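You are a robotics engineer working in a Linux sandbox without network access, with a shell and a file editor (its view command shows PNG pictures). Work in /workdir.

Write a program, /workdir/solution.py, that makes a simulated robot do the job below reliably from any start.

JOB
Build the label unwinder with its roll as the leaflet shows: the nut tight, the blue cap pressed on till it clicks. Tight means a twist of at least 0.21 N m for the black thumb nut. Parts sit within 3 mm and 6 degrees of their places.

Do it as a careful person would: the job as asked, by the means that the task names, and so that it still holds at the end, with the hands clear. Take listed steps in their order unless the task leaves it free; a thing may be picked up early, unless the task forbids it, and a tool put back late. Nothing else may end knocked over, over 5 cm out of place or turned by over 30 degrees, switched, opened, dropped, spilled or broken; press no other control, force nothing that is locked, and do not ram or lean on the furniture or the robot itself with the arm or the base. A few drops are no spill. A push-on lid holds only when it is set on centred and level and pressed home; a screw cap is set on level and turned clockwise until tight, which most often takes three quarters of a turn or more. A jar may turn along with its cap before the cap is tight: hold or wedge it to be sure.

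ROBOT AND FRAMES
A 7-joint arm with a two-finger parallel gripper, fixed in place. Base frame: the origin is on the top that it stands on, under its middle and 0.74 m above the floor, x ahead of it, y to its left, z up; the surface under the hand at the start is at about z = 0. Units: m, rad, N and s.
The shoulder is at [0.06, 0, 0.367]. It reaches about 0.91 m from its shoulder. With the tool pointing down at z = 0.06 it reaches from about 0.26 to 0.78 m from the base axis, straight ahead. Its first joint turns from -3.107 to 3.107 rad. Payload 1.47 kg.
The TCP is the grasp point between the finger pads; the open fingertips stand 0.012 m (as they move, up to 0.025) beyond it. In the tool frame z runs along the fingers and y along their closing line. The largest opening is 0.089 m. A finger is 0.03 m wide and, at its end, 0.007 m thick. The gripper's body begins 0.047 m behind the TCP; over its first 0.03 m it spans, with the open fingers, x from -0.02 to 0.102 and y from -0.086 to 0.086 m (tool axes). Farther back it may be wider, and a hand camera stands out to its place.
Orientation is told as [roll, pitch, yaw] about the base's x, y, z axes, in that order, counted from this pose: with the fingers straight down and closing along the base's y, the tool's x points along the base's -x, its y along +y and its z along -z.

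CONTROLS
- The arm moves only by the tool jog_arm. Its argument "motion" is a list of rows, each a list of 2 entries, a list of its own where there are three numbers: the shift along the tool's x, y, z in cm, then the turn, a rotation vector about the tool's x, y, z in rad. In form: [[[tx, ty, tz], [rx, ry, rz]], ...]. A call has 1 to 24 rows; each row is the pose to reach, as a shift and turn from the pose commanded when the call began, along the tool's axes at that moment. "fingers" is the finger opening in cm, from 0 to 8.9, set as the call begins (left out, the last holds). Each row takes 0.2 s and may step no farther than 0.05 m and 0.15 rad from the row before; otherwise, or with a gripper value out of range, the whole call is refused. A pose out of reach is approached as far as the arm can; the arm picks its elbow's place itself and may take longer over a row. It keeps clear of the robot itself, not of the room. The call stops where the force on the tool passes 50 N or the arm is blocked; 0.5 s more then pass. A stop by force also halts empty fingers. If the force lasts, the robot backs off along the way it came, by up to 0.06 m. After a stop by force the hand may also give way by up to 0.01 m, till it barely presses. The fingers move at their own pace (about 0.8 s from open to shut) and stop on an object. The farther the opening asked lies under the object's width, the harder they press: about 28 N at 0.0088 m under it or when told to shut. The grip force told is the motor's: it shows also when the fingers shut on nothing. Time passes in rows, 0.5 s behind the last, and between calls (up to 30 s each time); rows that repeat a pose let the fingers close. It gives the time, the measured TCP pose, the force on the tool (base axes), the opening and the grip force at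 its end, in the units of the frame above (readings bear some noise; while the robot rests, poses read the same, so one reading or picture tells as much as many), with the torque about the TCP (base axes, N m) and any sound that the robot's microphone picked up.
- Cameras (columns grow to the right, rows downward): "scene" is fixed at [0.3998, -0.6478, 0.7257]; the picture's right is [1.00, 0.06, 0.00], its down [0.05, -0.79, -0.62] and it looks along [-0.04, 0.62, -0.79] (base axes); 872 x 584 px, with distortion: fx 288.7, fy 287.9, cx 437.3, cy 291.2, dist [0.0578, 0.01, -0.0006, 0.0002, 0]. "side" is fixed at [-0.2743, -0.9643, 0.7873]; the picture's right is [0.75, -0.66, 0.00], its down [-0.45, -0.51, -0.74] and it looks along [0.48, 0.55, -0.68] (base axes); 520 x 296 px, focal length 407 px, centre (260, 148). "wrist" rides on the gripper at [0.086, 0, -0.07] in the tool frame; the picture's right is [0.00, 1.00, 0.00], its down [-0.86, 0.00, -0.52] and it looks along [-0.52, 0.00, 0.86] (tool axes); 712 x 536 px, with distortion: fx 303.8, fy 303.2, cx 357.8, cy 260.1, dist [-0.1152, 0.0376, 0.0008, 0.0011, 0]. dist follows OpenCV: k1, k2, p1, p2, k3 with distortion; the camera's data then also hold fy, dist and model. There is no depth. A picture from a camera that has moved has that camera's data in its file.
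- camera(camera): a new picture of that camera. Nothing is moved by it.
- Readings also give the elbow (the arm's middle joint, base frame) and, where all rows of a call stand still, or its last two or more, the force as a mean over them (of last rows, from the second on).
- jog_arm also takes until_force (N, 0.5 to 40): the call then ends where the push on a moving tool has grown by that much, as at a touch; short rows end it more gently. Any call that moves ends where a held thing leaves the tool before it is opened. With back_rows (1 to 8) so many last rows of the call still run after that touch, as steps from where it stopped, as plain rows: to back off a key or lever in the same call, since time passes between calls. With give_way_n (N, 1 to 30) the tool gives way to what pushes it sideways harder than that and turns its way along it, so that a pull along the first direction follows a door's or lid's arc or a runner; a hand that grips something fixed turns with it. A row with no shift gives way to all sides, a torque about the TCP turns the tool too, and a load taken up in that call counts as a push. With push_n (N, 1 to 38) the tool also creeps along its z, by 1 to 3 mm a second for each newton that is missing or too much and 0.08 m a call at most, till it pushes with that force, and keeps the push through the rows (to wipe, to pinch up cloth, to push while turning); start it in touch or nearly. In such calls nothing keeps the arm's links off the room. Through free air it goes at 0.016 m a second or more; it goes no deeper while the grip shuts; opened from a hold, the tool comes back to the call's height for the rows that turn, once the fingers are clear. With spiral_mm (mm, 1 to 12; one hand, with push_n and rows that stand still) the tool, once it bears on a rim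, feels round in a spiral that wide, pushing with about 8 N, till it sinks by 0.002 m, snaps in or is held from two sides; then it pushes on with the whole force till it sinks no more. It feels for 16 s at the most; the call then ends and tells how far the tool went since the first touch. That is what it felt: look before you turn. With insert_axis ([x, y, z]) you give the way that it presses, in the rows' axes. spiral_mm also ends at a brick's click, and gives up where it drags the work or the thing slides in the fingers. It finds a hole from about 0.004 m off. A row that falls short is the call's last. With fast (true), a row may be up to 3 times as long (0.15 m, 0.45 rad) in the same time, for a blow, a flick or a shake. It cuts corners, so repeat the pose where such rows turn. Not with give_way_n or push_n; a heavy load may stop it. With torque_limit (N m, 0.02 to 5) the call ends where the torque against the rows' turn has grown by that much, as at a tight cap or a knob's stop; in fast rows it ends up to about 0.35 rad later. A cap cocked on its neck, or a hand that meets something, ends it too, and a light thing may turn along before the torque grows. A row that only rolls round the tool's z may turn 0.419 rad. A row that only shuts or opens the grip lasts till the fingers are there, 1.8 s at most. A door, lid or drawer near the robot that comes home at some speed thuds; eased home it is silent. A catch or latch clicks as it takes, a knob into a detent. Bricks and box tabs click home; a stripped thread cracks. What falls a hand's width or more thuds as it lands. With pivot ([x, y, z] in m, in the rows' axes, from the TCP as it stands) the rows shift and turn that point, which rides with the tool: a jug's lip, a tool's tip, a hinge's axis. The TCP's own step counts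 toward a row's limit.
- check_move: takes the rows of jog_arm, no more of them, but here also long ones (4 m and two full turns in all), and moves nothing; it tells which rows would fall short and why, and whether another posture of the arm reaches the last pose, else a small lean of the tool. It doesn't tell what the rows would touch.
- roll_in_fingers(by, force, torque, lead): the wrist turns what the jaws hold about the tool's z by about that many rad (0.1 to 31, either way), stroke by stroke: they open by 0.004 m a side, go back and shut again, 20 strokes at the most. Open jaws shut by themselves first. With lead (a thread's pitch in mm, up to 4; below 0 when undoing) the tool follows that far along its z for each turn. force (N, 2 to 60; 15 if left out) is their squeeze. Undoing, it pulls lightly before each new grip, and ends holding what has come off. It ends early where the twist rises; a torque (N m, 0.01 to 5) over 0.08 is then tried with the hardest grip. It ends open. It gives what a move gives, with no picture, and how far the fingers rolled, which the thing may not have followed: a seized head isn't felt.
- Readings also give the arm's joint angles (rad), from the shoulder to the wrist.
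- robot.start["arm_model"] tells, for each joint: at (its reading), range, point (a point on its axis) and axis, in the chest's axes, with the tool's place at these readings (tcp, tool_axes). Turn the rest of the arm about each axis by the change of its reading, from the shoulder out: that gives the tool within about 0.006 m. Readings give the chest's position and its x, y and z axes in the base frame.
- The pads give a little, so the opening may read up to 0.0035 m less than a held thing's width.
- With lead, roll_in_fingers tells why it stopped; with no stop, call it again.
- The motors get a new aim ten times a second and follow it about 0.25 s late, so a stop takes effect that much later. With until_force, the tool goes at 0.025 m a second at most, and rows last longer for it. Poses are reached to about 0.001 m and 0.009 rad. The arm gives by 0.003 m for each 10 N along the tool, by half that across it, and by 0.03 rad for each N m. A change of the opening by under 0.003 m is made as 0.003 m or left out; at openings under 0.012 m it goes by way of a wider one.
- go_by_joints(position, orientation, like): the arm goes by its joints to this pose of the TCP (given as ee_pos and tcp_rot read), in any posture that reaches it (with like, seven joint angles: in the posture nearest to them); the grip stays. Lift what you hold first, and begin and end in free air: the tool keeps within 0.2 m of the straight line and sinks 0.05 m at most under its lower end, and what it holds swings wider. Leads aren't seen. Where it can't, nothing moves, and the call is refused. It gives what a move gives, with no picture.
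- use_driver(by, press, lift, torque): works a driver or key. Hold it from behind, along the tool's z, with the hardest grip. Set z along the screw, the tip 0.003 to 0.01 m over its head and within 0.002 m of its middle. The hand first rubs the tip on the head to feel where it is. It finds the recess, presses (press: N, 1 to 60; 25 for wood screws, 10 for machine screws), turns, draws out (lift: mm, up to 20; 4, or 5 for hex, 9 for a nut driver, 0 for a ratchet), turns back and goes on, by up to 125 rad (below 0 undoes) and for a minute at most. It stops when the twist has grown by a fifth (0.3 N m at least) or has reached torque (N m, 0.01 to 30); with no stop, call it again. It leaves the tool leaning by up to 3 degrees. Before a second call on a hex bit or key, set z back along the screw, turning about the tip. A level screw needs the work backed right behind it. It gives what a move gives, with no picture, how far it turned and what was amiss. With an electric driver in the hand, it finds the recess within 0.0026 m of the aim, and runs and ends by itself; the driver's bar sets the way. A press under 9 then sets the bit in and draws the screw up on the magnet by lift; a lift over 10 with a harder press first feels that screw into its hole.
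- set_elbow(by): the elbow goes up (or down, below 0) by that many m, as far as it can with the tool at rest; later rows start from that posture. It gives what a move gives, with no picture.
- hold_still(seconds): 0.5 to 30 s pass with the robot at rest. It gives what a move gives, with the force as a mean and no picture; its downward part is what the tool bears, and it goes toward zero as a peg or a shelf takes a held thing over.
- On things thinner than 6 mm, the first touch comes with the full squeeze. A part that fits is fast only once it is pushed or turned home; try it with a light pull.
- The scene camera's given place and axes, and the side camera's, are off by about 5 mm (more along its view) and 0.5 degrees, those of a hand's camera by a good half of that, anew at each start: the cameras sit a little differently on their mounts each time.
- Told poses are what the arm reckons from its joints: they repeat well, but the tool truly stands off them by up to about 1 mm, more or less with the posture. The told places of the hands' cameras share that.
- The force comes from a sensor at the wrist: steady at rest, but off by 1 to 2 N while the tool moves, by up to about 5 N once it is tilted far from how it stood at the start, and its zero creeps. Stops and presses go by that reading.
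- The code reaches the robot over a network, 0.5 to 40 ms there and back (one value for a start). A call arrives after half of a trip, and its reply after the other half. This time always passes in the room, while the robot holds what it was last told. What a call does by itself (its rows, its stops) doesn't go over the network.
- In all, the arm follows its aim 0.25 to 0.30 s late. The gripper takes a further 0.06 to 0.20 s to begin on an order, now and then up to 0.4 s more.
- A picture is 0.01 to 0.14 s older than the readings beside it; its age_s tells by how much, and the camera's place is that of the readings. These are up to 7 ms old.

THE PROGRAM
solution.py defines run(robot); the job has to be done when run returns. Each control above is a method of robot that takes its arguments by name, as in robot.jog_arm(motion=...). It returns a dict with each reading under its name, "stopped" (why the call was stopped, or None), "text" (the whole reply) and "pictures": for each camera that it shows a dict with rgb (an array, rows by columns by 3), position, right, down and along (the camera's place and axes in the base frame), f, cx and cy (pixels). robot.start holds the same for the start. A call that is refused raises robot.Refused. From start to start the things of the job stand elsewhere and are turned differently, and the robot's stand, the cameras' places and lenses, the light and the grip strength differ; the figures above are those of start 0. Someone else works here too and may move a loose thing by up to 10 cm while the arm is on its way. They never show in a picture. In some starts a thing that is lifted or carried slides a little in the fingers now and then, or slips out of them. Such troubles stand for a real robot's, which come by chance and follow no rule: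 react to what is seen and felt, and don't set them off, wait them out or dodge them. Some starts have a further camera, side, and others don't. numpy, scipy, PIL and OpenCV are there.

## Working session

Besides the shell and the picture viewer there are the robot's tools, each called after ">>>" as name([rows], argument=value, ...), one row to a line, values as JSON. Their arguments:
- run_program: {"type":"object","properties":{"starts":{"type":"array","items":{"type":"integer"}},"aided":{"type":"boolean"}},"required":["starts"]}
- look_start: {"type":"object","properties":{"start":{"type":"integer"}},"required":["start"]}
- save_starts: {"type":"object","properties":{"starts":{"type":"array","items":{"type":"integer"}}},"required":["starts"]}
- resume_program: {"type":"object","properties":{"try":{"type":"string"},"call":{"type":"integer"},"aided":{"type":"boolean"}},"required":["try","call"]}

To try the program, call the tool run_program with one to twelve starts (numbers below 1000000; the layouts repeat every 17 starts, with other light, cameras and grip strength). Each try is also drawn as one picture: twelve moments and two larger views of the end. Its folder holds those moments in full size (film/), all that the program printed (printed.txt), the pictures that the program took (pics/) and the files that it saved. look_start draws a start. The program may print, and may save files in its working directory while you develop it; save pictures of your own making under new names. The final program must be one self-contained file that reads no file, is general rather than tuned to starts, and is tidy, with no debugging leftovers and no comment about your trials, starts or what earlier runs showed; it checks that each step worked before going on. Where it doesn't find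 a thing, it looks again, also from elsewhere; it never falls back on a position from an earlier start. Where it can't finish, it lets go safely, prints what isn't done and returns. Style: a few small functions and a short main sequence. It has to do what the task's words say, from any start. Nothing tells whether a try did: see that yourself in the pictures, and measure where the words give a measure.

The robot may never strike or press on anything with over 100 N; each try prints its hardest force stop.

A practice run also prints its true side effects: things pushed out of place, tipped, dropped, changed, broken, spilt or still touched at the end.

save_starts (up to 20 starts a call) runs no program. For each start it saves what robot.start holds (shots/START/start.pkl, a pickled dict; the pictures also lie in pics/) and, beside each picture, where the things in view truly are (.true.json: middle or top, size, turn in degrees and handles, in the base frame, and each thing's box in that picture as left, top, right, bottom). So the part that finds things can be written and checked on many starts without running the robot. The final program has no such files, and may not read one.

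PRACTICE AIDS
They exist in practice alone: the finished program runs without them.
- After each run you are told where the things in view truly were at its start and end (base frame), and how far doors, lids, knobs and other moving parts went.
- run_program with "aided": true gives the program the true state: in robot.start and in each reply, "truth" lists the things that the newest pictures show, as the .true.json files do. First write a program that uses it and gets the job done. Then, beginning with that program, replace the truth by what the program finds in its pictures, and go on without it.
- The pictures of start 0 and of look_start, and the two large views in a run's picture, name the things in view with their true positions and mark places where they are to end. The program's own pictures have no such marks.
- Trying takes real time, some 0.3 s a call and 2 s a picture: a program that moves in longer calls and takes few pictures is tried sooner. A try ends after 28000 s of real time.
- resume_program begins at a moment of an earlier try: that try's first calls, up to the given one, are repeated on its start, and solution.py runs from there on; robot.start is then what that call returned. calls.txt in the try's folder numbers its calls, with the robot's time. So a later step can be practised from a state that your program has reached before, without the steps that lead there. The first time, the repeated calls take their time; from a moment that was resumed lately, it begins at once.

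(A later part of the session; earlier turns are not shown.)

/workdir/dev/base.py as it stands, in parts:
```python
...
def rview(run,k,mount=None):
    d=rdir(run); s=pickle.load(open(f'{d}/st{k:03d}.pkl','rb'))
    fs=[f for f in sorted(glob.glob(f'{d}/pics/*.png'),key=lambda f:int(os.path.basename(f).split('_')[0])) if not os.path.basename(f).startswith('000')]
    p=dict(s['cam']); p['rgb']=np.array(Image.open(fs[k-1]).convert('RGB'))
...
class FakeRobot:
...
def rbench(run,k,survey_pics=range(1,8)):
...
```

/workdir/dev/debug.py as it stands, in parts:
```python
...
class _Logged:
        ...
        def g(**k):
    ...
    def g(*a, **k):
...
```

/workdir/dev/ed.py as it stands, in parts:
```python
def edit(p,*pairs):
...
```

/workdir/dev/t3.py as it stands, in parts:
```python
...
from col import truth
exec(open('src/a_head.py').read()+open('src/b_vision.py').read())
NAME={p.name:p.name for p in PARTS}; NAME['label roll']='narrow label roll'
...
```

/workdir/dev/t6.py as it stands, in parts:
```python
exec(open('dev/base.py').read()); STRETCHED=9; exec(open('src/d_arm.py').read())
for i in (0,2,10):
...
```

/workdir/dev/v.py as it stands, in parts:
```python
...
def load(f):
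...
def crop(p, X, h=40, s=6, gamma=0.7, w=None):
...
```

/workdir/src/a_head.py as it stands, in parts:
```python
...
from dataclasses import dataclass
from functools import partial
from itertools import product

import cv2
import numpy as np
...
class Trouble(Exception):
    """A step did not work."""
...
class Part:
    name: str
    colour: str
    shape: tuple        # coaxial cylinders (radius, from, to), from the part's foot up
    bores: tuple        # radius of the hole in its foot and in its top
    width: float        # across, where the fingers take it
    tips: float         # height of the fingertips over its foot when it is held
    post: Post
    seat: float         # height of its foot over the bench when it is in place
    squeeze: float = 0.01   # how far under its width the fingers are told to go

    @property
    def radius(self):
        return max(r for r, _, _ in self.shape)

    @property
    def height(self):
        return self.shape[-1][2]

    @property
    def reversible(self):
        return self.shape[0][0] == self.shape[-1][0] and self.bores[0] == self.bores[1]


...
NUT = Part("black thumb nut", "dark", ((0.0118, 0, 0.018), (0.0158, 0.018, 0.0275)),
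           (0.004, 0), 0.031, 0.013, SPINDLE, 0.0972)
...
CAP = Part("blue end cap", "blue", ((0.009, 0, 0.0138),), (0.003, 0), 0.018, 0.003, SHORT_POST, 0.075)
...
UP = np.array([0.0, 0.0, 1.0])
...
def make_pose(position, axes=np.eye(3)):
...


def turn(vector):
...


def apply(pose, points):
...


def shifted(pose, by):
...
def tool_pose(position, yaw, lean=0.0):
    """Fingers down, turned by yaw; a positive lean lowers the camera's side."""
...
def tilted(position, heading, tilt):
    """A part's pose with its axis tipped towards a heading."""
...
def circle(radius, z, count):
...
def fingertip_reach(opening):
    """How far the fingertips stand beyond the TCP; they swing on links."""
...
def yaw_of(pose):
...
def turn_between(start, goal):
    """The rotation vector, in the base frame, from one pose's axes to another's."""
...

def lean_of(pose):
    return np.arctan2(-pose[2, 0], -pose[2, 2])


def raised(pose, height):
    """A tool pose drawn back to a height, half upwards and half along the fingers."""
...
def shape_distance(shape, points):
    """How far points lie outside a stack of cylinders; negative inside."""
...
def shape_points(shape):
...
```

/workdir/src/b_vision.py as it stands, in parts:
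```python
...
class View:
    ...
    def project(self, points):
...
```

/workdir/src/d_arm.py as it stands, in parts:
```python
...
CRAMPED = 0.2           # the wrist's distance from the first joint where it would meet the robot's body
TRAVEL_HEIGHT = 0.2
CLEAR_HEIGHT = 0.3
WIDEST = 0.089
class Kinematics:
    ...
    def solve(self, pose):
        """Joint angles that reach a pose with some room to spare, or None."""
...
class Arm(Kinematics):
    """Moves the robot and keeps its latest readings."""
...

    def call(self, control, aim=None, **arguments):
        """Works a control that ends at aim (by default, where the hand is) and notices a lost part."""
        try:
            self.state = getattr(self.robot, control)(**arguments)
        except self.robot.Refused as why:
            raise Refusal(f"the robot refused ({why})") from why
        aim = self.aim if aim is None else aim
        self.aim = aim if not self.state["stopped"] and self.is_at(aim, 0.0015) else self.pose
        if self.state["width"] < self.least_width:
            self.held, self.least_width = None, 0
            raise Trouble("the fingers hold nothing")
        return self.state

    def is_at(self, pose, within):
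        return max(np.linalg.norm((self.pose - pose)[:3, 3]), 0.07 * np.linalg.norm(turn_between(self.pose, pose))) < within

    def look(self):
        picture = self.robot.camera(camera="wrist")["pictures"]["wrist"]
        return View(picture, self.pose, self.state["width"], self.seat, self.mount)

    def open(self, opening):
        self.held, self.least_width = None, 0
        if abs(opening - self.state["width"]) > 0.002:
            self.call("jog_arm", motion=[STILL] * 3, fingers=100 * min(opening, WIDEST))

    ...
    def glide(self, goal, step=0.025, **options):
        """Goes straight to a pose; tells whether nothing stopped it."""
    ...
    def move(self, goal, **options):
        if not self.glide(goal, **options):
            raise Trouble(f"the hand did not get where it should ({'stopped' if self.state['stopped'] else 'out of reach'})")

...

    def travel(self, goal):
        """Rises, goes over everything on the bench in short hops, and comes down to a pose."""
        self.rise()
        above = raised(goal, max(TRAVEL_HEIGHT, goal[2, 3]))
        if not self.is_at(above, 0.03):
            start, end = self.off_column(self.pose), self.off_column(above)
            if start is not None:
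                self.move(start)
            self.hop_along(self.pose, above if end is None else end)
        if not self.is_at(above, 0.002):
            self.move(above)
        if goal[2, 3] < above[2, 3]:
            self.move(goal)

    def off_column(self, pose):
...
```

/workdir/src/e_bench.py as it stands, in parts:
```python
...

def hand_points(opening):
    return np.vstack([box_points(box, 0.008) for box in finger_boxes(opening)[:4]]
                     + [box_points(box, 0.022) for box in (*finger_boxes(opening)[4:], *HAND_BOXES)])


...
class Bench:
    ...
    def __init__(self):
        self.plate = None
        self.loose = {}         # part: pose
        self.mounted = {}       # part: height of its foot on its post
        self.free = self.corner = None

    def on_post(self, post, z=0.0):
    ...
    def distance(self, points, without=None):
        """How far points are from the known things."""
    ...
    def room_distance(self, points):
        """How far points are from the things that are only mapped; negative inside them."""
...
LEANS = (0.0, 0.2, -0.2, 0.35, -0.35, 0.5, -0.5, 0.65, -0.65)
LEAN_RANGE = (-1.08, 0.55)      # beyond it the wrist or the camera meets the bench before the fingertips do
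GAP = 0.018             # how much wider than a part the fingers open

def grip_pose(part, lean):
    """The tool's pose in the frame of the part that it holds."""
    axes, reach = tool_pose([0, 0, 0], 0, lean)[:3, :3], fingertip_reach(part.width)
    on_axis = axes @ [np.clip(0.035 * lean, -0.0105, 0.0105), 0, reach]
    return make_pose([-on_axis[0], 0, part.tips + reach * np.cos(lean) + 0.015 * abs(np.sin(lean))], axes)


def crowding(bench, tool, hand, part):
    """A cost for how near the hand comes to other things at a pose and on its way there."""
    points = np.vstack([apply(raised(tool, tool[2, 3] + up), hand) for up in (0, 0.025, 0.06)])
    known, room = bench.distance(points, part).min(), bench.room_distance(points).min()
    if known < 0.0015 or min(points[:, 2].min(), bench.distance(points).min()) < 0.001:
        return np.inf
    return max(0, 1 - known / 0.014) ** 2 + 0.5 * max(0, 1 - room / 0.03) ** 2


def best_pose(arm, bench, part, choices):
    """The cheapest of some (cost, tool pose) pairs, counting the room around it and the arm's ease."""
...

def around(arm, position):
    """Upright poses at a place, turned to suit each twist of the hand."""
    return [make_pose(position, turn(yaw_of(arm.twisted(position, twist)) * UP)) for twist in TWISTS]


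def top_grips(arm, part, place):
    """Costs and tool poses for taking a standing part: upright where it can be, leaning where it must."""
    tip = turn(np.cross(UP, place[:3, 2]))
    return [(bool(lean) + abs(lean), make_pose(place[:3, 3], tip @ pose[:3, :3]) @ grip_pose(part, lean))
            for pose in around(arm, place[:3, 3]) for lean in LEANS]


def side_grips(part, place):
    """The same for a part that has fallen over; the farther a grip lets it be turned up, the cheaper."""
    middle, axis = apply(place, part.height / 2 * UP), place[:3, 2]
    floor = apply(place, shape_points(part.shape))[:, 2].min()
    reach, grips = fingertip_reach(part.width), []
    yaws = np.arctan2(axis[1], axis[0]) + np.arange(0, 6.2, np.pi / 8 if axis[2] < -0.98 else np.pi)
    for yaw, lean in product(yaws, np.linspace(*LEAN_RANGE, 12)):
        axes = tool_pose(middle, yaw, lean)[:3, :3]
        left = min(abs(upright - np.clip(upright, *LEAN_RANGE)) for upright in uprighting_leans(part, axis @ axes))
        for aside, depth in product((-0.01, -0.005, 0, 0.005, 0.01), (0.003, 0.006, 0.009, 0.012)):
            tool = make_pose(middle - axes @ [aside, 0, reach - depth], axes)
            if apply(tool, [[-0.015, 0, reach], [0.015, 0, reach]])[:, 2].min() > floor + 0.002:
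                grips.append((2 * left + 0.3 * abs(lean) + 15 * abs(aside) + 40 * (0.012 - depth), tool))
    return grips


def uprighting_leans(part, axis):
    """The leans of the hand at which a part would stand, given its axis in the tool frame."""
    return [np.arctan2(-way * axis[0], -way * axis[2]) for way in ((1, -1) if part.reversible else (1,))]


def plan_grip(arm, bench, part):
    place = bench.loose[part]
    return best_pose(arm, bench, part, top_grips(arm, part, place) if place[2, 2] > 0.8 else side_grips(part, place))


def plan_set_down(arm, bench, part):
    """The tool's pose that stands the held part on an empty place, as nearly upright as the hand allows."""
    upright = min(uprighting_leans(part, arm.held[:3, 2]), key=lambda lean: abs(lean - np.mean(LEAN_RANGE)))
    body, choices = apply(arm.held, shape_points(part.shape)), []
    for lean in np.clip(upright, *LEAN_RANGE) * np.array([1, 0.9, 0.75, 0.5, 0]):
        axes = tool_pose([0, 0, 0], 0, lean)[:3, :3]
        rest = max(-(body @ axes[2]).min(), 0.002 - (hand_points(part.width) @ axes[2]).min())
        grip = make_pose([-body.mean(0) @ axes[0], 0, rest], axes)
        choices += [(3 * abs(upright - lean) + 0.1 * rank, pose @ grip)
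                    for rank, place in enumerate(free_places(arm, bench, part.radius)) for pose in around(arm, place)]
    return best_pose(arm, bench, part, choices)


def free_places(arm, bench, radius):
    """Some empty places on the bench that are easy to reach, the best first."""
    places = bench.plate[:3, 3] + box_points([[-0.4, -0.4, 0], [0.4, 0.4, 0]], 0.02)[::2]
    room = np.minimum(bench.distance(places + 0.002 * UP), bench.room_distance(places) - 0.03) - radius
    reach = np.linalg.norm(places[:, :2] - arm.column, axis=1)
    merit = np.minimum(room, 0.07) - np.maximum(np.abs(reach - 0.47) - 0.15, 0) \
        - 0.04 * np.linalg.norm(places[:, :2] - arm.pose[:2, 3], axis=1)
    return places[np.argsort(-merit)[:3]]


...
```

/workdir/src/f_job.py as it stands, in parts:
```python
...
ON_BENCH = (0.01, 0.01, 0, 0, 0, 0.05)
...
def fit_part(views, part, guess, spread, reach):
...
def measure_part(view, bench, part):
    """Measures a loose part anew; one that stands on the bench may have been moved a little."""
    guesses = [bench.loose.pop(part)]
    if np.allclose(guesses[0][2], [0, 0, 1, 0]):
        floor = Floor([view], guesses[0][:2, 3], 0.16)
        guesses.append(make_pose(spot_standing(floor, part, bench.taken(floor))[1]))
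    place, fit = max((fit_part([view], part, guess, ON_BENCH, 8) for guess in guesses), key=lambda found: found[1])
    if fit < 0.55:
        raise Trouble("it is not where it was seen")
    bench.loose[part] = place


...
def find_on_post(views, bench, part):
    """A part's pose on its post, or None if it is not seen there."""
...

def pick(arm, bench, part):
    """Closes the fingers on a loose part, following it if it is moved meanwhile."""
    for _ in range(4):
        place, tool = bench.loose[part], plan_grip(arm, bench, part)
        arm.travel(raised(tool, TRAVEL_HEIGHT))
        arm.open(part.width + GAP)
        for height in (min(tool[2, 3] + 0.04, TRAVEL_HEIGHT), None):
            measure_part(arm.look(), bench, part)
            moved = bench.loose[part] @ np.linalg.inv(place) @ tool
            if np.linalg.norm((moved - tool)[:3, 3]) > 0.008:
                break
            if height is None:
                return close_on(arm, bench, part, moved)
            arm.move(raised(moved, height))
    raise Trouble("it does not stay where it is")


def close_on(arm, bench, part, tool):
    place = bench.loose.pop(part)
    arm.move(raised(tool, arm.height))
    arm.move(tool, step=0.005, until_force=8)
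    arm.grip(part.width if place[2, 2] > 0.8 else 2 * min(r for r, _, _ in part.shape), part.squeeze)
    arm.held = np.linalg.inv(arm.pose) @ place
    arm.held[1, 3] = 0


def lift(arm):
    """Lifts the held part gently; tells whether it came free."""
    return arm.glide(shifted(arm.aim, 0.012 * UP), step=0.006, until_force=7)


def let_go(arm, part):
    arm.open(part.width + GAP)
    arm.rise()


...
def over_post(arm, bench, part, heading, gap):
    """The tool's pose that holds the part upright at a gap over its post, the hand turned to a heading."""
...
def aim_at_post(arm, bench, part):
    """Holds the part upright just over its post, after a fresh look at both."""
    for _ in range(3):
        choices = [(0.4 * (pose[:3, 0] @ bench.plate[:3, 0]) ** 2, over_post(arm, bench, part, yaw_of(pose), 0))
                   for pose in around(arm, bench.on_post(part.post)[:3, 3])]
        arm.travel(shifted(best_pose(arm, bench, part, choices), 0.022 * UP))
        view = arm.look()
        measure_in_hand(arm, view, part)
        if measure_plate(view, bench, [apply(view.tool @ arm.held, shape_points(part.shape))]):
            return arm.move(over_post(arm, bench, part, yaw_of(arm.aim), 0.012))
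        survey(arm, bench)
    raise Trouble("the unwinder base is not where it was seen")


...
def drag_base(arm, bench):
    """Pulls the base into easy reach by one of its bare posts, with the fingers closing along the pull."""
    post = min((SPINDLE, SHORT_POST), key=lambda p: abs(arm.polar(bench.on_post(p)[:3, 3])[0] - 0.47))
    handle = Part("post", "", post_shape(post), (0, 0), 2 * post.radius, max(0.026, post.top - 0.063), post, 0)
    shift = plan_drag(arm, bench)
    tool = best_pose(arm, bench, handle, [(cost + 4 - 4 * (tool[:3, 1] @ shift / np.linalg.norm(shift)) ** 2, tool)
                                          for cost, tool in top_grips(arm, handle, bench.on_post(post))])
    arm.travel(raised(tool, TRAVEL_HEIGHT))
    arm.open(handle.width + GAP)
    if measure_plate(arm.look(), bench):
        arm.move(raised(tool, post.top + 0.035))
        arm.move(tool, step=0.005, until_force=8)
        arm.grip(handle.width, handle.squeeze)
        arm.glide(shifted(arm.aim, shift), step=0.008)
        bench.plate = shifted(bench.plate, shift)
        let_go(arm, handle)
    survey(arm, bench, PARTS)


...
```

View /tmp/a.png

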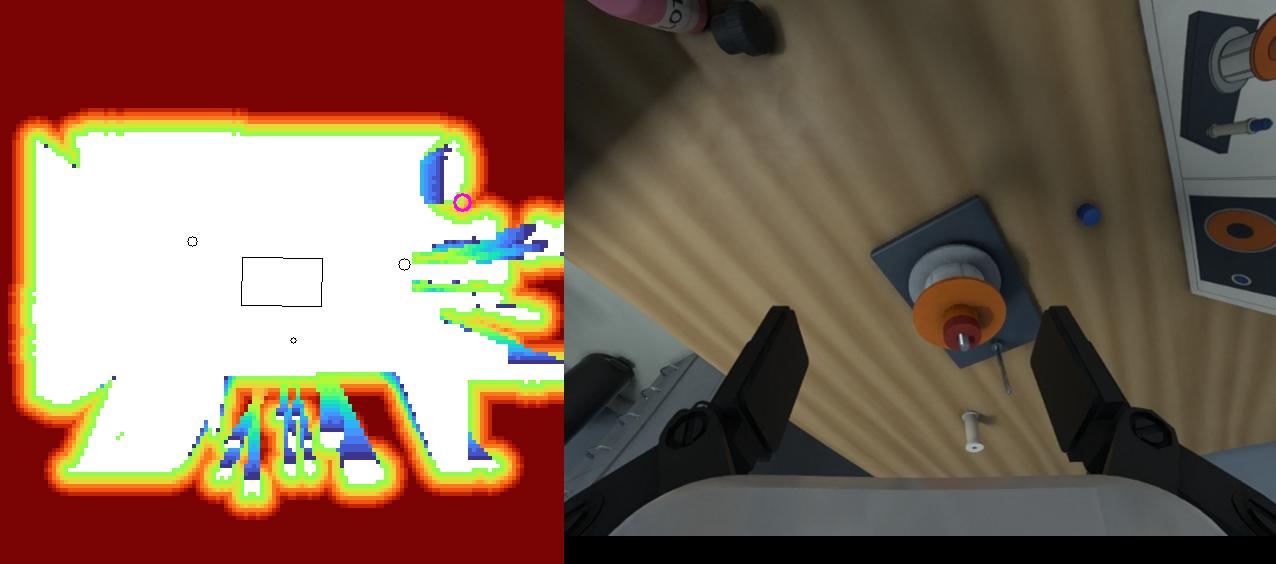

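```bash
cd /workdir; python3 - <<'E'
exec(open('dev/ed.py').read())
edit('src/a_head.py',('from itertools import product\n','from itertools import product\nfrom typing import NamedTuple\n'),
('''def lean_of(pose):''','''def apart(one, other):
    """How far two poses differ, with turns counted at a hand's length."""
    return max(np.linalg.norm((one - other)[:3, 3]), 0.07 * np.linalg.norm(turn_between(one, other)))


def lean_of(pose):'''))
edit('src/d_arm.py',
('''        return max(np.linalg.norm((self.pose - pose)[:3, 3]), 0.07 * np.linalg.norm(turn_between(self.pose, pose))) < within
''','''        return apart(self.pose, pose) < within
'''),
('''    def call(self''','''    @property
    def width(self):
        return self.state["width"]

    def call(self'''),
('if self.state["width"] < self.least_width','if self.width < self.least_width'),
('self.pose, self.state["width"], self.seat','self.pose, self.width, self.seat'),
('abs(opening - self.state["width"])','abs(opening - self.width)'),
('TRAVEL_HEIGHT = 0.2\n','CAREFUL_HEIGHT = 0.125  # below it the fingers are among the things on the bench\nTRAVEL_HEIGHT = 0.2\n'),
('''        if goal[2, 3] < above[2, 3]:
            self.move(goal)
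''','''        if goal[2, 3] < above[2, 3]:
            self.lower(goal)
'''),
('''    def travel(self, goal):''','''    def lower(self, goal):
        """Comes down to a pose; among the things on the bench it goes slowly and stops at a touch."""
        if self.height > CAREFUL_HEIGHT + 0.01:
            self.move(raised(goal, max(goal[2, 3], CAREFUL_HEIGHT)))
        if goal[2, 3] < CAREFUL_HEIGHT + 0.01 and not self.is_at(goal, 0.001):
            self.move(goal, step=0.005, until_force=8)

    def travel(self, goal):'''))
edit('src/e_bench.py',
('''        self.free = self.corner = None
''','''        self.blocked = []       # poses of the tool on the way to which the hand met something
        self.free = self.corner = None
'''),
('''def grip_pose(part, lean):''','''class Grip(NamedTuple):
    cost: float
    tool: np.ndarray
    width: float        # of what is between the fingers


def grip_pose(part, lean):'''),
(('def crowding','def around'),'''def crowding(bench, grip, part):
    """A cost for how near the open hand comes to other things at a grip and on its way there."""
    hand = hand_points(grip.width + GAP)
    points = np.vstack([apply(raised(grip.tool, grip.tool[2, 3] + up), hand) for up in (0, 0.025, 0.06)])
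    known, room = bench.distance(points, part).min(), bench.room_distance(points).min()
    if known < 0.0015 or min(points[:, 2].min(), bench.distance(points).min()) < 0.001:
        return np.inf
    return (max(0, 1 - known / 0.014) ** 2 + 0.5 * max(0, 1 - room / 0.03) ** 2 + 200 * max(0, -room)
            + 2 * sum(apart(grip.tool, tool) < 0.025 for tool in bench.blocked))


def best_grip(arm, bench, part, grips):
    """The cheapest of some grips, counting the room around it and the arm's ease."""
    least, best = np.inf, None
    for grip in sorted(grips, key=lambda g: g.cost):
        if grip.cost >= least:
            break
        cost = grip.cost + crowding(bench, grip, part)
        if cost < least:
            postures = [arm.solve(raised(grip.tool, z)) for z in (grip.tool[2, 3], CAREFUL_HEIGHT, TRAVEL_HEIGHT)]
            if all(joints is not None and abs(joints[6]) < 2.8 for joints in postures):
                cost += 0.04 * postures[0][6] ** 2 + 0.3 * postures[0][4] ** 2
                least, best = min((least, best), (cost, grip), key=lambda pair: pair[0])
    if best is None:
        raise Trouble("the hand finds no room")
    return best


'''),
(('def top_grips','def uprighting_leans'),'''def top_grips(arm, part, place):
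    """Grips on a standing part: upright where they can be, leaning where they must."""
    tip = turn(np.cross(UP, place[:3, 2]))
    return [Grip(bool(lean) + abs(lean), make_pose(place[:3, 3], tip @ pose[:3, :3]) @ grip_pose(part, lean), part.width)
            for pose in around(arm, place[:3, 3]) for lean in LEANS]


def side_grips(part, place):
    """Grips on a fallen part: best those that let it be turned up far; by its ends it can only be moved."""
    middle, axis = apply(place, part.height / 2 * UP), place[:3, 2]
    floor, grips = apply(place, shape_points(part.shape))[:, 2].min(), []
    yaws = np.arctan2(axis[1], axis[0]) + np.arange(0, 6.2, np.pi / 8 if axis[2] < -0.98 else np.pi / 2)
    for yaw, lean in product(yaws, np.linspace(*LEAN_RANGE, 12)):
        axes = tool_pose(middle, yaw, lean)[:3, :3]
        left = min(abs(upright - np.clip(upright, *LEAN_RANGE)) for upright in uprighting_leans(part, axis @ axes))
        cost, width = (2 * left, part.width) if abs(axis @ axes[:, 1]) < 0.6 else (2, part.height)
        reach = fingertip_reach(width)
        for aside, depth in product((-0.01, -0.005, 0, 0.005, 0.01), (0.003, 0.006, 0.009, 0.012)):
            tool = make_pose(middle - axes @ [aside, 0, reach - depth], axes)
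            if apply(tool, [[-0.015, 0, reach], [0.015, 0, reach]])[:, 2].min() > floor + 0.002:
                grips.append(Grip(cost + 0.3 * abs(lean) + 15 * abs(aside) + 40 * (0.012 - depth), tool, width))
    return grips


'''),
('return best_pose(arm, bench, part, top_grips','return best_grip(arm, bench, part, top_grips'),
(('    body, choices = apply(arm.held','def free_places'),'''    body, places, grips = apply(arm.held, shape_points(part.shape)), free_places(arm, bench, part.radius), []
    for lean in np.clip(upright, *LEAN_RANGE) * np.array([1, 0.9, 0.75, 0.5, 0]):
        axes = tool_pose([0, 0, 0], 0, lean)[:3, :3]
        rest = max(-(body @ axes[2]).min(), 0.002 - (hand_points(arm.width) @ axes[2]).min())
        tool = make_pose([-body.mean(0) @ axes[0], 0, rest], axes)
        grips += [Grip(3 * abs(upright - lean) + 0.1 * rank, pose @ tool, arm.width)
                  for rank, place in enumerate(places) for pose in around(arm, place)]
    return best_grip(arm, bench, part, grips).tool


'''),
('def hand_points(opening):','@lru_cache\ndef hand_points(opening):'))
edit('src/a_head.py',('from functools import partial','from functools import lru_cache, partial'))
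edit('src/f_job.py',
('''    place, fit = max((fit_part([view], part, guess, ON_BENCH, 8) for guess in guesses), key=lambda found: found[1])
    if fit < 0.55:''','''    place, fit = max((fit_part([view], part, guess, ON_BENCH, reach) for guess in guesses for reach in (8, 3)),
                     key=lambda found: found[1])
    if fit < 0.5:'''),
(('def pick(','def lift('),'''def pick(arm, bench, part):
    """Closes the fingers on a loose part, following it if it is moved meanwhile."""
    for _ in range(4):
        place, grip = bench.loose[part], plan_grip(arm, bench, part)
        arm.travel(raised(grip.tool, TRAVEL_HEIGHT))
        arm.open(grip.width + GAP)
        for gap in (0.04, 0):
            measure_part(arm.look(), bench, part)
            tool = bench.loose[part] @ np.linalg.inv(place) @ grip.tool
            if np.linalg.norm((tool - grip.tool)[:3, 3]) > 0.008:
                break
            approach(arm, bench, tool, gap)
        else:
            return close_on(arm, part, bench.loose.pop(part), grip.width)
    raise Trouble("it does not stay where it is")


def approach(arm, bench, tool, gap):
    """Comes down to a gap over a grip; a grip where the hand meets something is avoided from then on."""
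    try:
        if arm.height < CAREFUL_HEIGHT:
            arm.move(raised(tool, arm.height))
        arm.lower(raised(tool, min(tool[2, 3] + gap, TRAVEL_HEIGHT)))
    except Trouble:
        bench.blocked.append(tool)
        raise


def close_on(arm, part, place, width):
    arm.grip(width if place[2, 2] > 0.8 else min(width, *(2 * r for r, _, _ in part.shape)), part.squeeze)
    arm.held = np.linalg.inv(arm.pose) @ place
    arm.held[1, 3] -= apply(arm.held, part.height / 2 * UP)[1]


'''),
('''def let_go(arm, part):
    arm.open(part.width + GAP)
''','''def let_go(arm):
    arm.open(arm.width + GAP)
'''),
('''    let_go(arm, part)
    return make_pose''','''    let_go(arm)
    return make_pose'''),
('''    let_go(arm, part)
    pose = find''','''    let_go(arm)
    pose = find'''),
('''        let_go(arm, part)


def mount''','''        let_go(arm)


def mount'''),
('let_go(arm, handle)','let_go(arm)'),
(('        choices = [(0.4 *','        view = arm.look()\n        measure_in_hand'),'''        grips = [Grip(0.4 * (pose[:3, 0] @ bench.plate[:3, 0]) ** 2, over_post(arm, bench, part, yaw_of(pose), 0), arm.width)
                 for pose in around(arm, bench.on_post(part.post)[:3, 3])]
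        arm.travel(shifted(best_grip(arm, bench, part, grips).tool, 0.022 * UP))
'''),
(('    tool = best_pose(arm, bench, handle','    arm.travel(raised(tool, TRAVEL_HEIGHT))\n    arm.open(handle'),'''    grips = [grip._replace(cost=grip.cost + 4 - 4 * (grip.tool[:3, 1] @ shift / np.linalg.norm(shift)) ** 2)
             for grip in top_grips(arm, handle, bench.on_post(post))]
    tool = best_grip(arm, bench, handle, grips).tool
'''),
('''        arm.move(raised(tool, post.top + 0.035))
        arm.move(tool, step=0.005, until_force=8)
''','''        arm.lower(tool)
'''))
E
cat > /tmp/a.py <<'E'
exec(open('dev/base.py').read())
np.set_printoptions(precision=3,suppress=True)
b,L,vs=rbench('017_start17',46); arm=Arm(FakeRobot(17))
P=tilted([0.2172,-0.144,0.0115],np.radians(-24),np.radians(77)); b.loose[NUT]=P
bott=[(0.27,-0.11),(0.2,-0.11),(0.27,-0.04),(0.2,-0.04)]
for i in range(3):
    t0=time.time(); g=plan_grip(arm,b,NUT); t=g.tool; hand=hand_points(g.width+GAP)
    pts=np.vstack([apply(raised(t,t[2,3]+up),hand) for up in (0,0.025,0.06)])
    true=min(shape_distance(((0.019,0,0.087),),pts-[x,y,0]).min() for x,y in bott)
    print(np.array([true,b.room_distance(pts).min(),g.cost,g.width,lean_of(t),yaw_of(t),time.time()-t0])); b.blocked.append(t)
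for k in (44,48,52):
    v=rview('017_start1',k); b.loose={CAP:make_pose([0.1816,-0.5118,0])}; b.plate=tilted([0.108,-0.621,0],2.11,0); measure_part(v,b,CAP); print(b.loose[CAP][:3,3]*1000)
E
python3 /tmp/a.py; grep -n "best_pose\|let_go(" src/*.py
```

```text
[0.003 0.011 2.466 0.028 0.254 1.152 1.014]
[-0.012 -0.014  0.217  0.031  0.254  2.723  1.068]
[0.003 0.011 2.466 0.028 0.254 1.152 1.303]
[ 179.036 -512.392    0.   ]
[ 178.64  -512.339    0.   ]
[ 179.283 -512.567    0.   ]
src/f_job.py:217:def let_go(arm):
src/f_job.py:230:    let_go(arm)
src/f_job.py:340:    let_go(arm)
src/f_job.py:356:        let_go(arm)
src/f_job.py:387:        let_go(arm)
```

```bash
cd /workdir; python3 - <<'E'
exec(open('dev/ed.py').read())
edit('src/d_arm.py',
(('    def lower(self','    def travel('),'''    def lower(self, goal):
        """Comes down to a pose; near it and among the things on the bench it goes slowly and stops at a touch."""
        self.move(raised(goal, min(self.height, max(CAREFUL_HEIGHT, goal[2, 3] + 0.02))))
        self.move(goal, step=0.005, until_force=8)

'''),
('        if not self.glide(goal, **options):','        if not self.is_at(goal, 0.0015) and not self.glide(goal, **options):'),
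('''        if not self.is_at(above, 0.002):
            self.move(above)
''','''        self.move(above)
'''))
edit('src/f_job.py',
('''        if arm.height < CAREFUL_HEIGHT:
            arm.move(raised(tool, arm.height))
''',''))
E
./mk drop 1 0.07 "ROLL, RING, NUT, SPOOL, CAP"
```

```text
1397 solution.py
```

>>> run_program(starts=[5,12,19,7])

```text
start 5: the program ran to its end; ended at 1045 s after 529 calls; force stops 0; side effects: none; picture: runs/018_start5/film.png
truly, at the start (base frame, m): unwinder base middle [0.281, -0.386, 0.055], turned 92.0 degrees; green bush middle [0.255, -0.186, 0.006], turned -84.0 degrees; grey platter middle [0.404, -0.186, 0.014], turned -115.0 degrees; narrow label roll middle [0.41, -0.533, 0.02], turned -167.0 degrees; orange flange middle [0.415, -0.406, 0.013], turned -175.0 degrees; red brake ring middle [0.219, -0.236, 0.005], turned 22.0 degrees; guide spool middle [0.279, -0.58, 0.026], turned -117.0 degrees; black thumb nut middle [0.394, -0.314, 0.015], turned -179.0 degrees; blue end cap middle [0.212, -0.744, 0.009], turned 88.0 degrees; green bottle middle [0.27, -0.06, 0.044], turned 35.0 degrees; pink bottle middle [0.2, -0.06, 0.044], turned -40.0 degrees; unwinder leaflet middle [0.593, -0.392, 0.133], turned -89.0 degrees; orange bottle middle [0.27, 0.01, 0.044], turned 10.0 degrees; purple bottle middle [0.34, 0.01, 0.044], turned 85.0 degrees; green bottle middle [0.2, 0.01, 0.044], turned -65.0 degrees
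truly, at the end (base frame, m): unwinder base middle [0.281, -0.386, 0.055], turned 92.0 degrees; green bush middle [0.282, -0.422, 0.02], turned -59.0 degrees; grey platter middle [0.282, -0.422, 0.04], turned -65.0 degrees; narrow label roll middle [0.282, -0.422, 0.05], turned -147.0 degrees; orange flange middle [0.281, -0.421, 0.075], turned -53.0 degrees; red brake ring middle [0.282, -0.421, 0.093], turned -43.0 degrees; guide spool middle [0.278, -0.311, 0.048], turned -105.0 degrees; black thumb nut middle [0.282, -0.421, 0.112], turned 47.0 degrees; blue end cap middle [0.278, -0.311, 0.084], turned -19.0 degrees; green bottle middle [0.27, -0.06, 0.044], turned 35.0 degrees; pink bottle middle [0.2, -0.06, 0.044], turned -40.0 degrees; unwinder leaflet middle [0.593, -0.392, 0.133], turned -89.0 degrees; orange bottle middle [0.27, 0.01, 0.044], turned 10.0 degrees; purple bottle middle [0.34, 0.01, 0.044], turned 85.0 degrees; green bottle middle [0.2, 0.01, 0.044], turned -65.0 degrees
DROP label roll lean -0.92 at [0.3966, -0.5212, 0.0702]
Trouble with the label roll: dropped.
DROP red brake ring lean -0.94 at [0.276, -0.4029, 0.1491]
Trouble with the red brake ring: dropped.
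DROP black thumb nut lean -0.72 at [0.3394, -0.367, 0.1102]
Trouble with the black thumb nut: dropped.
The nut bears a twist of 0.34 N m.
DROP guide spool lean -0.66 at [0.2794, -0.5531, 0.0701]
Trouble with the guide spool: dropped.
DROP blue end cap lean -0.61 at [0.2671, -0.3431, 0.0715]
Trouble with the blue end cap: dropped.
Trouble with the blue end cap: the hand finds no room.
The cap has clicked.
The unwinder is built.

start 12: the program ran to its end; ended at 1209 s after 649 calls; force stops 0; side effects: none; picture: runs/018_start12/film.png
truly, at the start (base frame, m): unwinder base middle [0.26, 0.3, 0.055], turned -90.0 degrees; green bush middle [0.137, 0.277, 0.006], turned -61.0 degrees; grey platter middle [0.254, 0.508, 0.014], turned 169.0 degrees; narrow label roll middle [0.123, 0.35, 0.02], turned -148.0 degrees; orange flange middle [0.417, 0.216, 0.013], turned -113.0 degrees; red brake ring middle [0.427, 0.096, 0.005], turned 172.0 degrees; guide spool middle [0.325, 0.144, 0.026], turned 41.0 degrees; black thumb nut middle [0.228, 0.148, 0.015], turned -148.0 degrees; blue end cap middle [0.424, 0.376, 0.009], turned -149.0 degrees; pink bottle middle [0.2, 0.64, 0.044], turned -40.0 degrees; green bottle middle [0.27, 0.64, 0.044], turned 35.0 degrees; green bottle middle [0.2, 0.71, 0.044], turned -65.0 degrees
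truly, at the end (base frame, m): unwinder base middle [0.26, 0.3, 0.055], turned -90.0 degrees; green bush middle [0.26, 0.335, 0.02], turned -158.0 degrees; grey platter middle [0.26, 0.335, 0.04], turned 125.0 degrees; narrow label roll middle [0.26, 0.335, 0.05], turned -26.0 degrees; orange flange middle [0.26, 0.336, 0.075], turned -170.0 degrees; red brake ring middle [0.26, 0.335, 0.093], turned -54.0 degrees; guide spool middle [0.654, 0.009, 0.013], turned -48.0 degrees; black thumb nut middle [0.26, 0.335, 0.112], turned -112.0 degrees; blue end cap middle [0.424, 0.376, 0.009], turned -149.0 degrees; unwinder leaflet middle [0.625, 0.338, 0.133], turned -82.0 degrees
DROP label roll lean -0.87 at [0.1647, 0.3448, 0.0697]
Trouble with the label roll: dropped.
DROP red brake ring lean -0.62 at [0.2774, 0.3109, 0.1501]
Trouble with the red brake ring: dropped.
DROP black thumb nut lean -0.82 at [0.2542, 0.2973, 0.1498]
Trouble with the black thumb nut: dropped.
Trouble with the black thumb nut: the fingers hold nothing.
The nut bears a twist of 0.33 N m.
DROP guide spool lean -0.96 at [0.2726, 0.2087, 0.1299]
Trouble with the guide spool: dropped.
Trouble with the guide spool: the fingers hold nothing.
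Trouble with the guide spool: the fingers hold nothing.
Trouble with the guide spool: it is not where it was seen.
Trouble with the guide spool: it is not where it was seen.
Trouble with the guide spool: it is not where it was seen.
Stopped: the guide spool could not be put on. Not done: guide spool, blue end cap

start 19: the program ran to its end; ended at 1140 s after 624 calls; force stops 0; side effects: none; picture: runs/018_start19/film.png
truly, at the start (base frame, m): unwinder base middle [0.482, 0.081, 0.055], turned 35.0 degrees; green bush middle [0.583, 0.269, 0.006], turned 126.0 degrees; grey platter middle [0.682, 0.156, 0.014], turned -119.0 degrees; narrow label roll middle [0.328, -0.02, 0.02], turned 45.0 degrees; orange flange middle [0.547, -0.061, 0.013], turned 131.0 degrees; red brake ring middle [0.299, 0.221, 0.005], turned 10.0 degrees; guide spool middle [0.376, -0.093, 0.026], turned -97.0 degrees; black thumb nut middle [0.415, -0.179, 0.015], turned -167.0 degrees; blue end cap middle [0.353, 0.132, 0.009], turned 178.0 degrees; unwinder leaflet middle [0.701, -0.134, 0.133], turned -135.0 degrees
truly, at the end (base frame, m): unwinder base middle [0.482, 0.081, 0.055], turned 35.0 degrees; green bush middle [0.453, 0.061, 0.02], turned 95.0 degrees; grey platter middle [0.453, 0.061, 0.04], turned -147.0 degrees; narrow label roll middle [0.453, 0.061, 0.05], turned 97.0 degrees; orange flange middle [0.453, 0.061, 0.075], turned -15.0 degrees; red brake ring middle [0.454, 0.061, 0.093], turned 76.0 degrees; guide spool middle [0.544, 0.124, 0.048], turned 140.0 degrees; black thumb nut middle [0.453, 0.061, 0.112], turned 15.0 degrees; blue end cap middle [0.543, 0.124, 0.084], turned 22.0 degrees; unwinder leaflet middle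 [0.701, -0.134, 0.133], turned -135.0 degrees; green bottle middle [0.714, 0.332, 0.044], turned -10.0 degrees; pink bottle middle [0.665, 0.382, 0.044], turned -85.0 degrees; orange bottle middle [0.764, 0.382, 0.044], turned -35.0 degrees; purple bottle middle [0.813, 0.332, 0.044], turned 40.0 degrees; green bottle middle [0.714, 0.431, 0.044], turned -110.0 degrees
DROP label roll lean -1.11 at [0.4422, 0.0533, 0.1499]
Trouble with the label roll: dropped.
Trouble with the label roll: the hand did not get where it should (stopped).
DROP red brake ring lean -0.74 at [0.315, 0.2052, 0.0696]
Trouble with the red brake ring: dropped.
DROP black thumb nut lean -0.61 at [0.4465, 0.0125, 0.1502]
Trouble with the black thumb nut: dropped.
The nut bears a twist of 0.31 N m.
DROP guide spool lean -0.78 at [0.398, -0.093, 0.0698]
Trouble with the guide spool: dropped.
DROP blue end cap lean -1.01 at [0.4489, 0.1254, 0.1098]
Trouble with the blue end cap: dropped.
Trouble with the blue end cap: the hand did not get where it should (out of reach).
Trouble with the blue end cap: the hand did not get where it should (out of reach).
Trouble with the blue end cap: the hand did not get where it should (out of reach).
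Trouble with the blue end cap: the hand did not get where it should (out of reach).
The cap has clicked.
The unwinder is built.

start 7: the program ran to its end; ended at 1235 s after 664 calls; force stops 0; side effects: none; picture: runs/018_start7/film.png
truly, at the start (base frame, m): unwinder base middle [0.41, 0.2, 0.055], turned 137.0 degrees; green bush middle [0.542, 0.111, 0.006], turned 7.0 degrees; grey platter middle [0.557, 0.298, 0.014], turned -161.0 degrees; narrow label roll middle [0.302, -0.004, 0.02], turned 97.0 degrees; orange flange middle [0.668, 0.215, 0.013], turned -27.0 degrees; red brake ring middle [0.456, -0.044, 0.005], turned 113.0 degrees; guide spool middle [0.531, 0.0, 0.026], turned 159.0 degrees; black thumb nut middle [0.476, -0.133, 0.015], turned 62.0 degrees; blue end cap middle [0.567, 0.062, 0.009], turned -51.0 degrees; unwinder leaflet middle [0.681, -0.162, 0.133], turned -132.0 degrees
truly, at the end (base frame, m): unwinder base middle [0.41, 0.199, 0.055], turned 137.0 degrees; green bush middle [0.436, 0.176, 0.02], turned 70.0 degrees; grey platter middle [0.436, 0.176, 0.04], turned -116.0 degrees; narrow label roll middle [0.436, 0.176, 0.05], turned 82.0 degrees; orange flange middle [0.436, 0.176, 0.075], turned -5.0 degrees; red brake ring middle [0.436, 0.176, 0.093], turned -151.0 degrees; guide spool middle [0.356, 0.251, 0.048], turned 63.0 degrees; black thumb nut middle [0.436, 0.176, 0.112], turned 86.0 degrees; blue end cap middle [0.355, 0.251, 0.084], turned 163.0 degrees; pink bottle middle [0.665, 0.382, 0.044], turned -85.0 degrees
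DROP label roll lean -0.67 at [0.349, 0.0168, 0.0697]
Trouble with the label roll: dropped.
DROP red brake ring lean -0.80 at [0.4371, 0.1538, 0.1496]
Trouble with the red brake ring: dropped.
DROP black thumb nut lean -0.73 at [0.463, -0.0396, 0.0699]
Trouble with the black thumb nut: dropped.
Trouble with the black thumb nut: it is not where it was seen.
Trouble with the black thumb nut: it is not where it was seen.
Trouble with the black thumb nut: it is not where it was seen.
The nut bears a twist of 0.39 N m.
DROP guide spool lean -0.91 at [0.3888, 0.2001, 0.1706]
Trouble with the guide spool: dropped.
DROP blue end cap lean -1.18 at [0.5012, 0.1184, 0.1098]
Trouble with the blue end cap: dropped.
Trouble with the blue end cap: it is not where it was seen.
Trouble with the blue end cap: it did not click.
The cap has clicked.
The unwinder is built.
```

```bash
cd /workdir; cat > lk <<'E'
#!/bin/bash
# key lines only
W=400 ./lg "$@" | grep -v "^ fit \|go_by.*[0-9] *$\|spot_lying\|spot_standing\| pic \|fingers: 8.9\|find_on_post.*None" | sed -E 's/ F=\[[^]]*\]//; s/ g=[0-9.]+//; s/ t=[0-9.]+//; s/the force on the tool.*//; s/truth \[\] //; s/until_force/uf/; s/out of reach,approached as far as the arm can//' | cut -c1-${W:-140}
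E
./lk 018_start12 | awk '/DROP guide/{f=1} f' | head -75
```

```text
DROP guide spool lean -0.96 at [0.2726,0.2087,0.1299]
Trouble with the guide spool: dropped.
 #535 {m: 4} p=[0.2961,0.1812,0.1999] r=[-0.003,0.951,-0.871] w=0.0884 
 measure_anyhow guide spool [309.8 149.7 13. ] tilt 89.3 yaw 105.7 mid [0.3234 0.1275 0.0133] 
 #543 {m: 3,fingers: 3.8} p=[0.348,0.0871,0.2002] r=[-0.003,-0.55,2.122] w=0.0376 
 #545 {m: 4} p=[0.3359,0.1049,0.1248] r=[-0.002,-0.552,2.121] w=0.0376 
 #546 {m: 11,uf: 8} p=[0.3292,0.1176,0.0722] r=[-0.004,-0.55,2.122] w=0.0376 
 #548 {m: 9,uf: 8} p=[0.3236,0.1267,0.0326] r=[-0.003,-0.551,2.113] w=0.0376 
 #549 {m: 4,fingers: 1.0} p=[0.3236,0.1267,0.0326] r=[-0.003,-0.551,2.113] w=0.0196 
 #550 {m: 3,uf: 7} p=[0.3238,0.1266,0.0447] r=[-0.002,-0.551,2.113] w=0.0196 
 #551 {m: 7} p=[0.3458,0.089,0.2001] r=[-0.002,-0.551,2.113] w=0.0196 
 #554 {m: 4} p=[0.3891,0.0825,0.1268] r=[-0.003,0.496,-0.988] w=0.0092 stopped in row 4: the held thing left the tool; the commanded pose is
Trouble with the guide spool: the fingers hold nothing.
 #555 {m: 3,fingers: 2.7199} p=[0.3892,0.0825,0.1267] r=[-0.003,0.494,-0.988] w=0.0272 
 #556 {m: 4} p=[0.3992,0.0675,0.1999] r=[-0.002,0.494,-0.988] w=0.0272 
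 measure_anyhow guide spool [420.1 15.4 13. ] tilt 89.4 yaw 10.2 mid [ 0.4325 -0.0074 0.0133] 
 #571 {m: 3,fingers: 3.8} p=[0.4551,-0.0488,0.1997] r=[0.005,-0.55,2.068] w=0.038 
 #573 {m: 4} p=[0.4435,-0.0298,0.1249] r=[0.005,-0.55,2.068] w=0.038 
 #574 {m: 11,uf: 8} p=[0.4363,-0.0166,0.0728] r=[0.005,-0.55,2.068] w=0.038 
 #576 {m: 9,uf: 8} p=[0.4319,-0.0073,0.032] r=[-0.004,-0.549,2.065] w=0.038 
 #577 {m: 4,fingers: 1.0} p=[0.4323,-0.0074,0.0331] r=[-0.005,-0.552,2.065] w=0.0192 
 #578 {m: 2,uf: 7} p=[0.4315,-0.0072,0.0444] r=[-0.003,-0.549,2.065] w=0.0192 
 #579 {m: 7} p=[0.4522,-0.0458,0.2003] r=[-0.003,-0.549,2.063] w=0.0192 
 #581 go_by {} p=[0.4687,-0.0971,0.2008] r=[0.004,0.269,-2.564] w=0.01 the held thing left the tool; the commanded pose is now the measured 
Trouble with the guide spool: the fingers hold nothing.
 #582 {m: 3,fingers: 2.8} p=[0.469,-0.096,0.2008] r=[0.004,0.271,-2.553] w=0.0279 
 measure_anyhow guide spool [736.1 38.8 10.8] tilt 56.4 yaw 139.0 mid [0.7184 0.0512 0.0252] 
 #599 {m: 3,fingers: 3.8} p=[0.6291,0.1144,0.2] r=[0.007,0.934,2.534] Tz=0.12 w=0.0376 
Trouble with the guide spool: it is not where it was seen.
 #601 {m: 3,fingers: 5.56} p=[0.6289,0.1142,0.2] r=[0.007,0.934,2.534] Tz=0.13 w=0.0556 
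 #610 {m: 1} p=[0.3469,0.2879,0.2001] r=[-0.002,-0.002,-0.354] w=0.0888 
 measure_anyhow guide spool [672.3 17.4 7. ] tilt 32.7 yaw 4.5 mid [0.681 0.0064 0.0289] 
 #619 {m: 3,fingers: 3.8} p=[0.6781,-0.0019,0.1998] r=[0.096,0.037,-0.735] w=0.038 
Trouble with the guide spool: it is not where it was seen.
 #621 {m: 3,fingers: 5.6} p=[0.6781,-0.002,0.1998] r=[0.096,0.037,-0.735] w=0.056 
 measure_anyhow guide spool None mid None 
 measure_anyhow guide spool None mid None 
 measure_anyhow guide spool [657.5 27.2 7. ] tilt 33.1 yaw -34.4 mid [0.662 0.0138 0.0288] 
 #645 {m: 3,fingers: 3.8} p=[0.6327,0.0081,0.2] r=[0.276,-0.163,-0.809] w=0.0376 
Trouble with the guide spool: it is not where it was seen.
 #647 {m: 3,fingers: 5.56} p=[0.6327,0.0081,0.2] r=[0.276,-0.162,-0.812] w=0.0556 
Stopped: the guide spool could not be put on. Not done: guide spool,blue end cap
 #648 {m: 3,fingers: 5.0} p=[0.6327,0.0081,0.1999] r=[0.276,-0.162,-0.812] w=0.0497 
 #649 {m: 5} p=[0.6325,0.0081,0.3005] r=[0.276,-0.164,-0.812] w=0.0497 
```

```bash
cd /workdir; ./lg 018_start12 582 650 | grep " pic \|anyhow\|go_by" | sed -E 's/ r=.*//' | awk '/go_by/{t=$4} /pic/{printf "%s(%s) ", $3, t} /anyhow/{print ""; print}' | cut -c1-200; cat > /tmp/a.py <<'E'
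exec(open('dev/base.py').read())
import sys
ks=[int(x) for x in sys.argv[3:]]; c0=np.array(eval(sys.argv[2])); ims=[]
for k in ks:
    v=rview(sys.argv[1],k); c=v.project(c0).astype(int); h=90
    im=Image.fromarray(v.rgb).crop((c[0]-h,c[1]-h,c[0]+h,c[1]+h)).resize((260,260)); a=np.array(im); cv2.circle(a,(130,130),2,(255,0,0),-1); cv2.putText(a,str(k),(3,15),0,0.5,(255,255,0)); ims.append(Image.fromarray(a))
n=min(6,len(ims)); W=Image.new('RGB',(260*n,260*((len(ims)+n-1)//n)))
for i,im in enumerate(ims): W.paste(im,(260*(i%n),260*(i//n)))
W.save('/tmp/a.png')
E
cp /tmp/a.py dev/crops.py
```

```text
172(t=1100.8) 173(t=1103.8) 174(t=1106.9) 175(t=1110.4) 176(t=1113.5) 177(t=1116.6) 
 measure_anyhow guide spool [736.1 38.8 10.8] tilt 56.4 yaw 139.0 truth [] mid [0.7184 0.0512 0.0252] 
178(t=1128.5) 179(t=1136.9) 180(t=1140.0) 181(t=1143.1) 182(t=1143.1) 183(t=1147.3) 184(t=1150.3) 
 measure_anyhow guide spool [672.3 17.4 7. ] tilt 32.7 yaw 4.5 truth [] mid [0.681 0.0064 0.0289] 
185(t=1159.7) 186(t=1168.2) 187(t=1172.1) 188(t=1175.2) 189(t=1178.4) 190(t=1181.5) 191(t=1184.5) 
 measure_anyhow guide spool None truth [] mid None 
192(t=1186.9) 193(t=1190.0) 194(t=1193.1) 
 measure_anyhow guide spool None truth [] mid None 

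 measure_anyhow guide spool [657.5 27.2 7. ] tilt 33.1 yaw -34.4 truth [] mid [0.662 0.0138 0.0288] 
195(t=1202.7) 
```

```bash
cd /workdir; python3 dev/crops.py 018_start12 "[0.68,0.02,0.013]" 175 176 177 178 182 183 184 185 192 193 194 195
```

```text
(no output)
```

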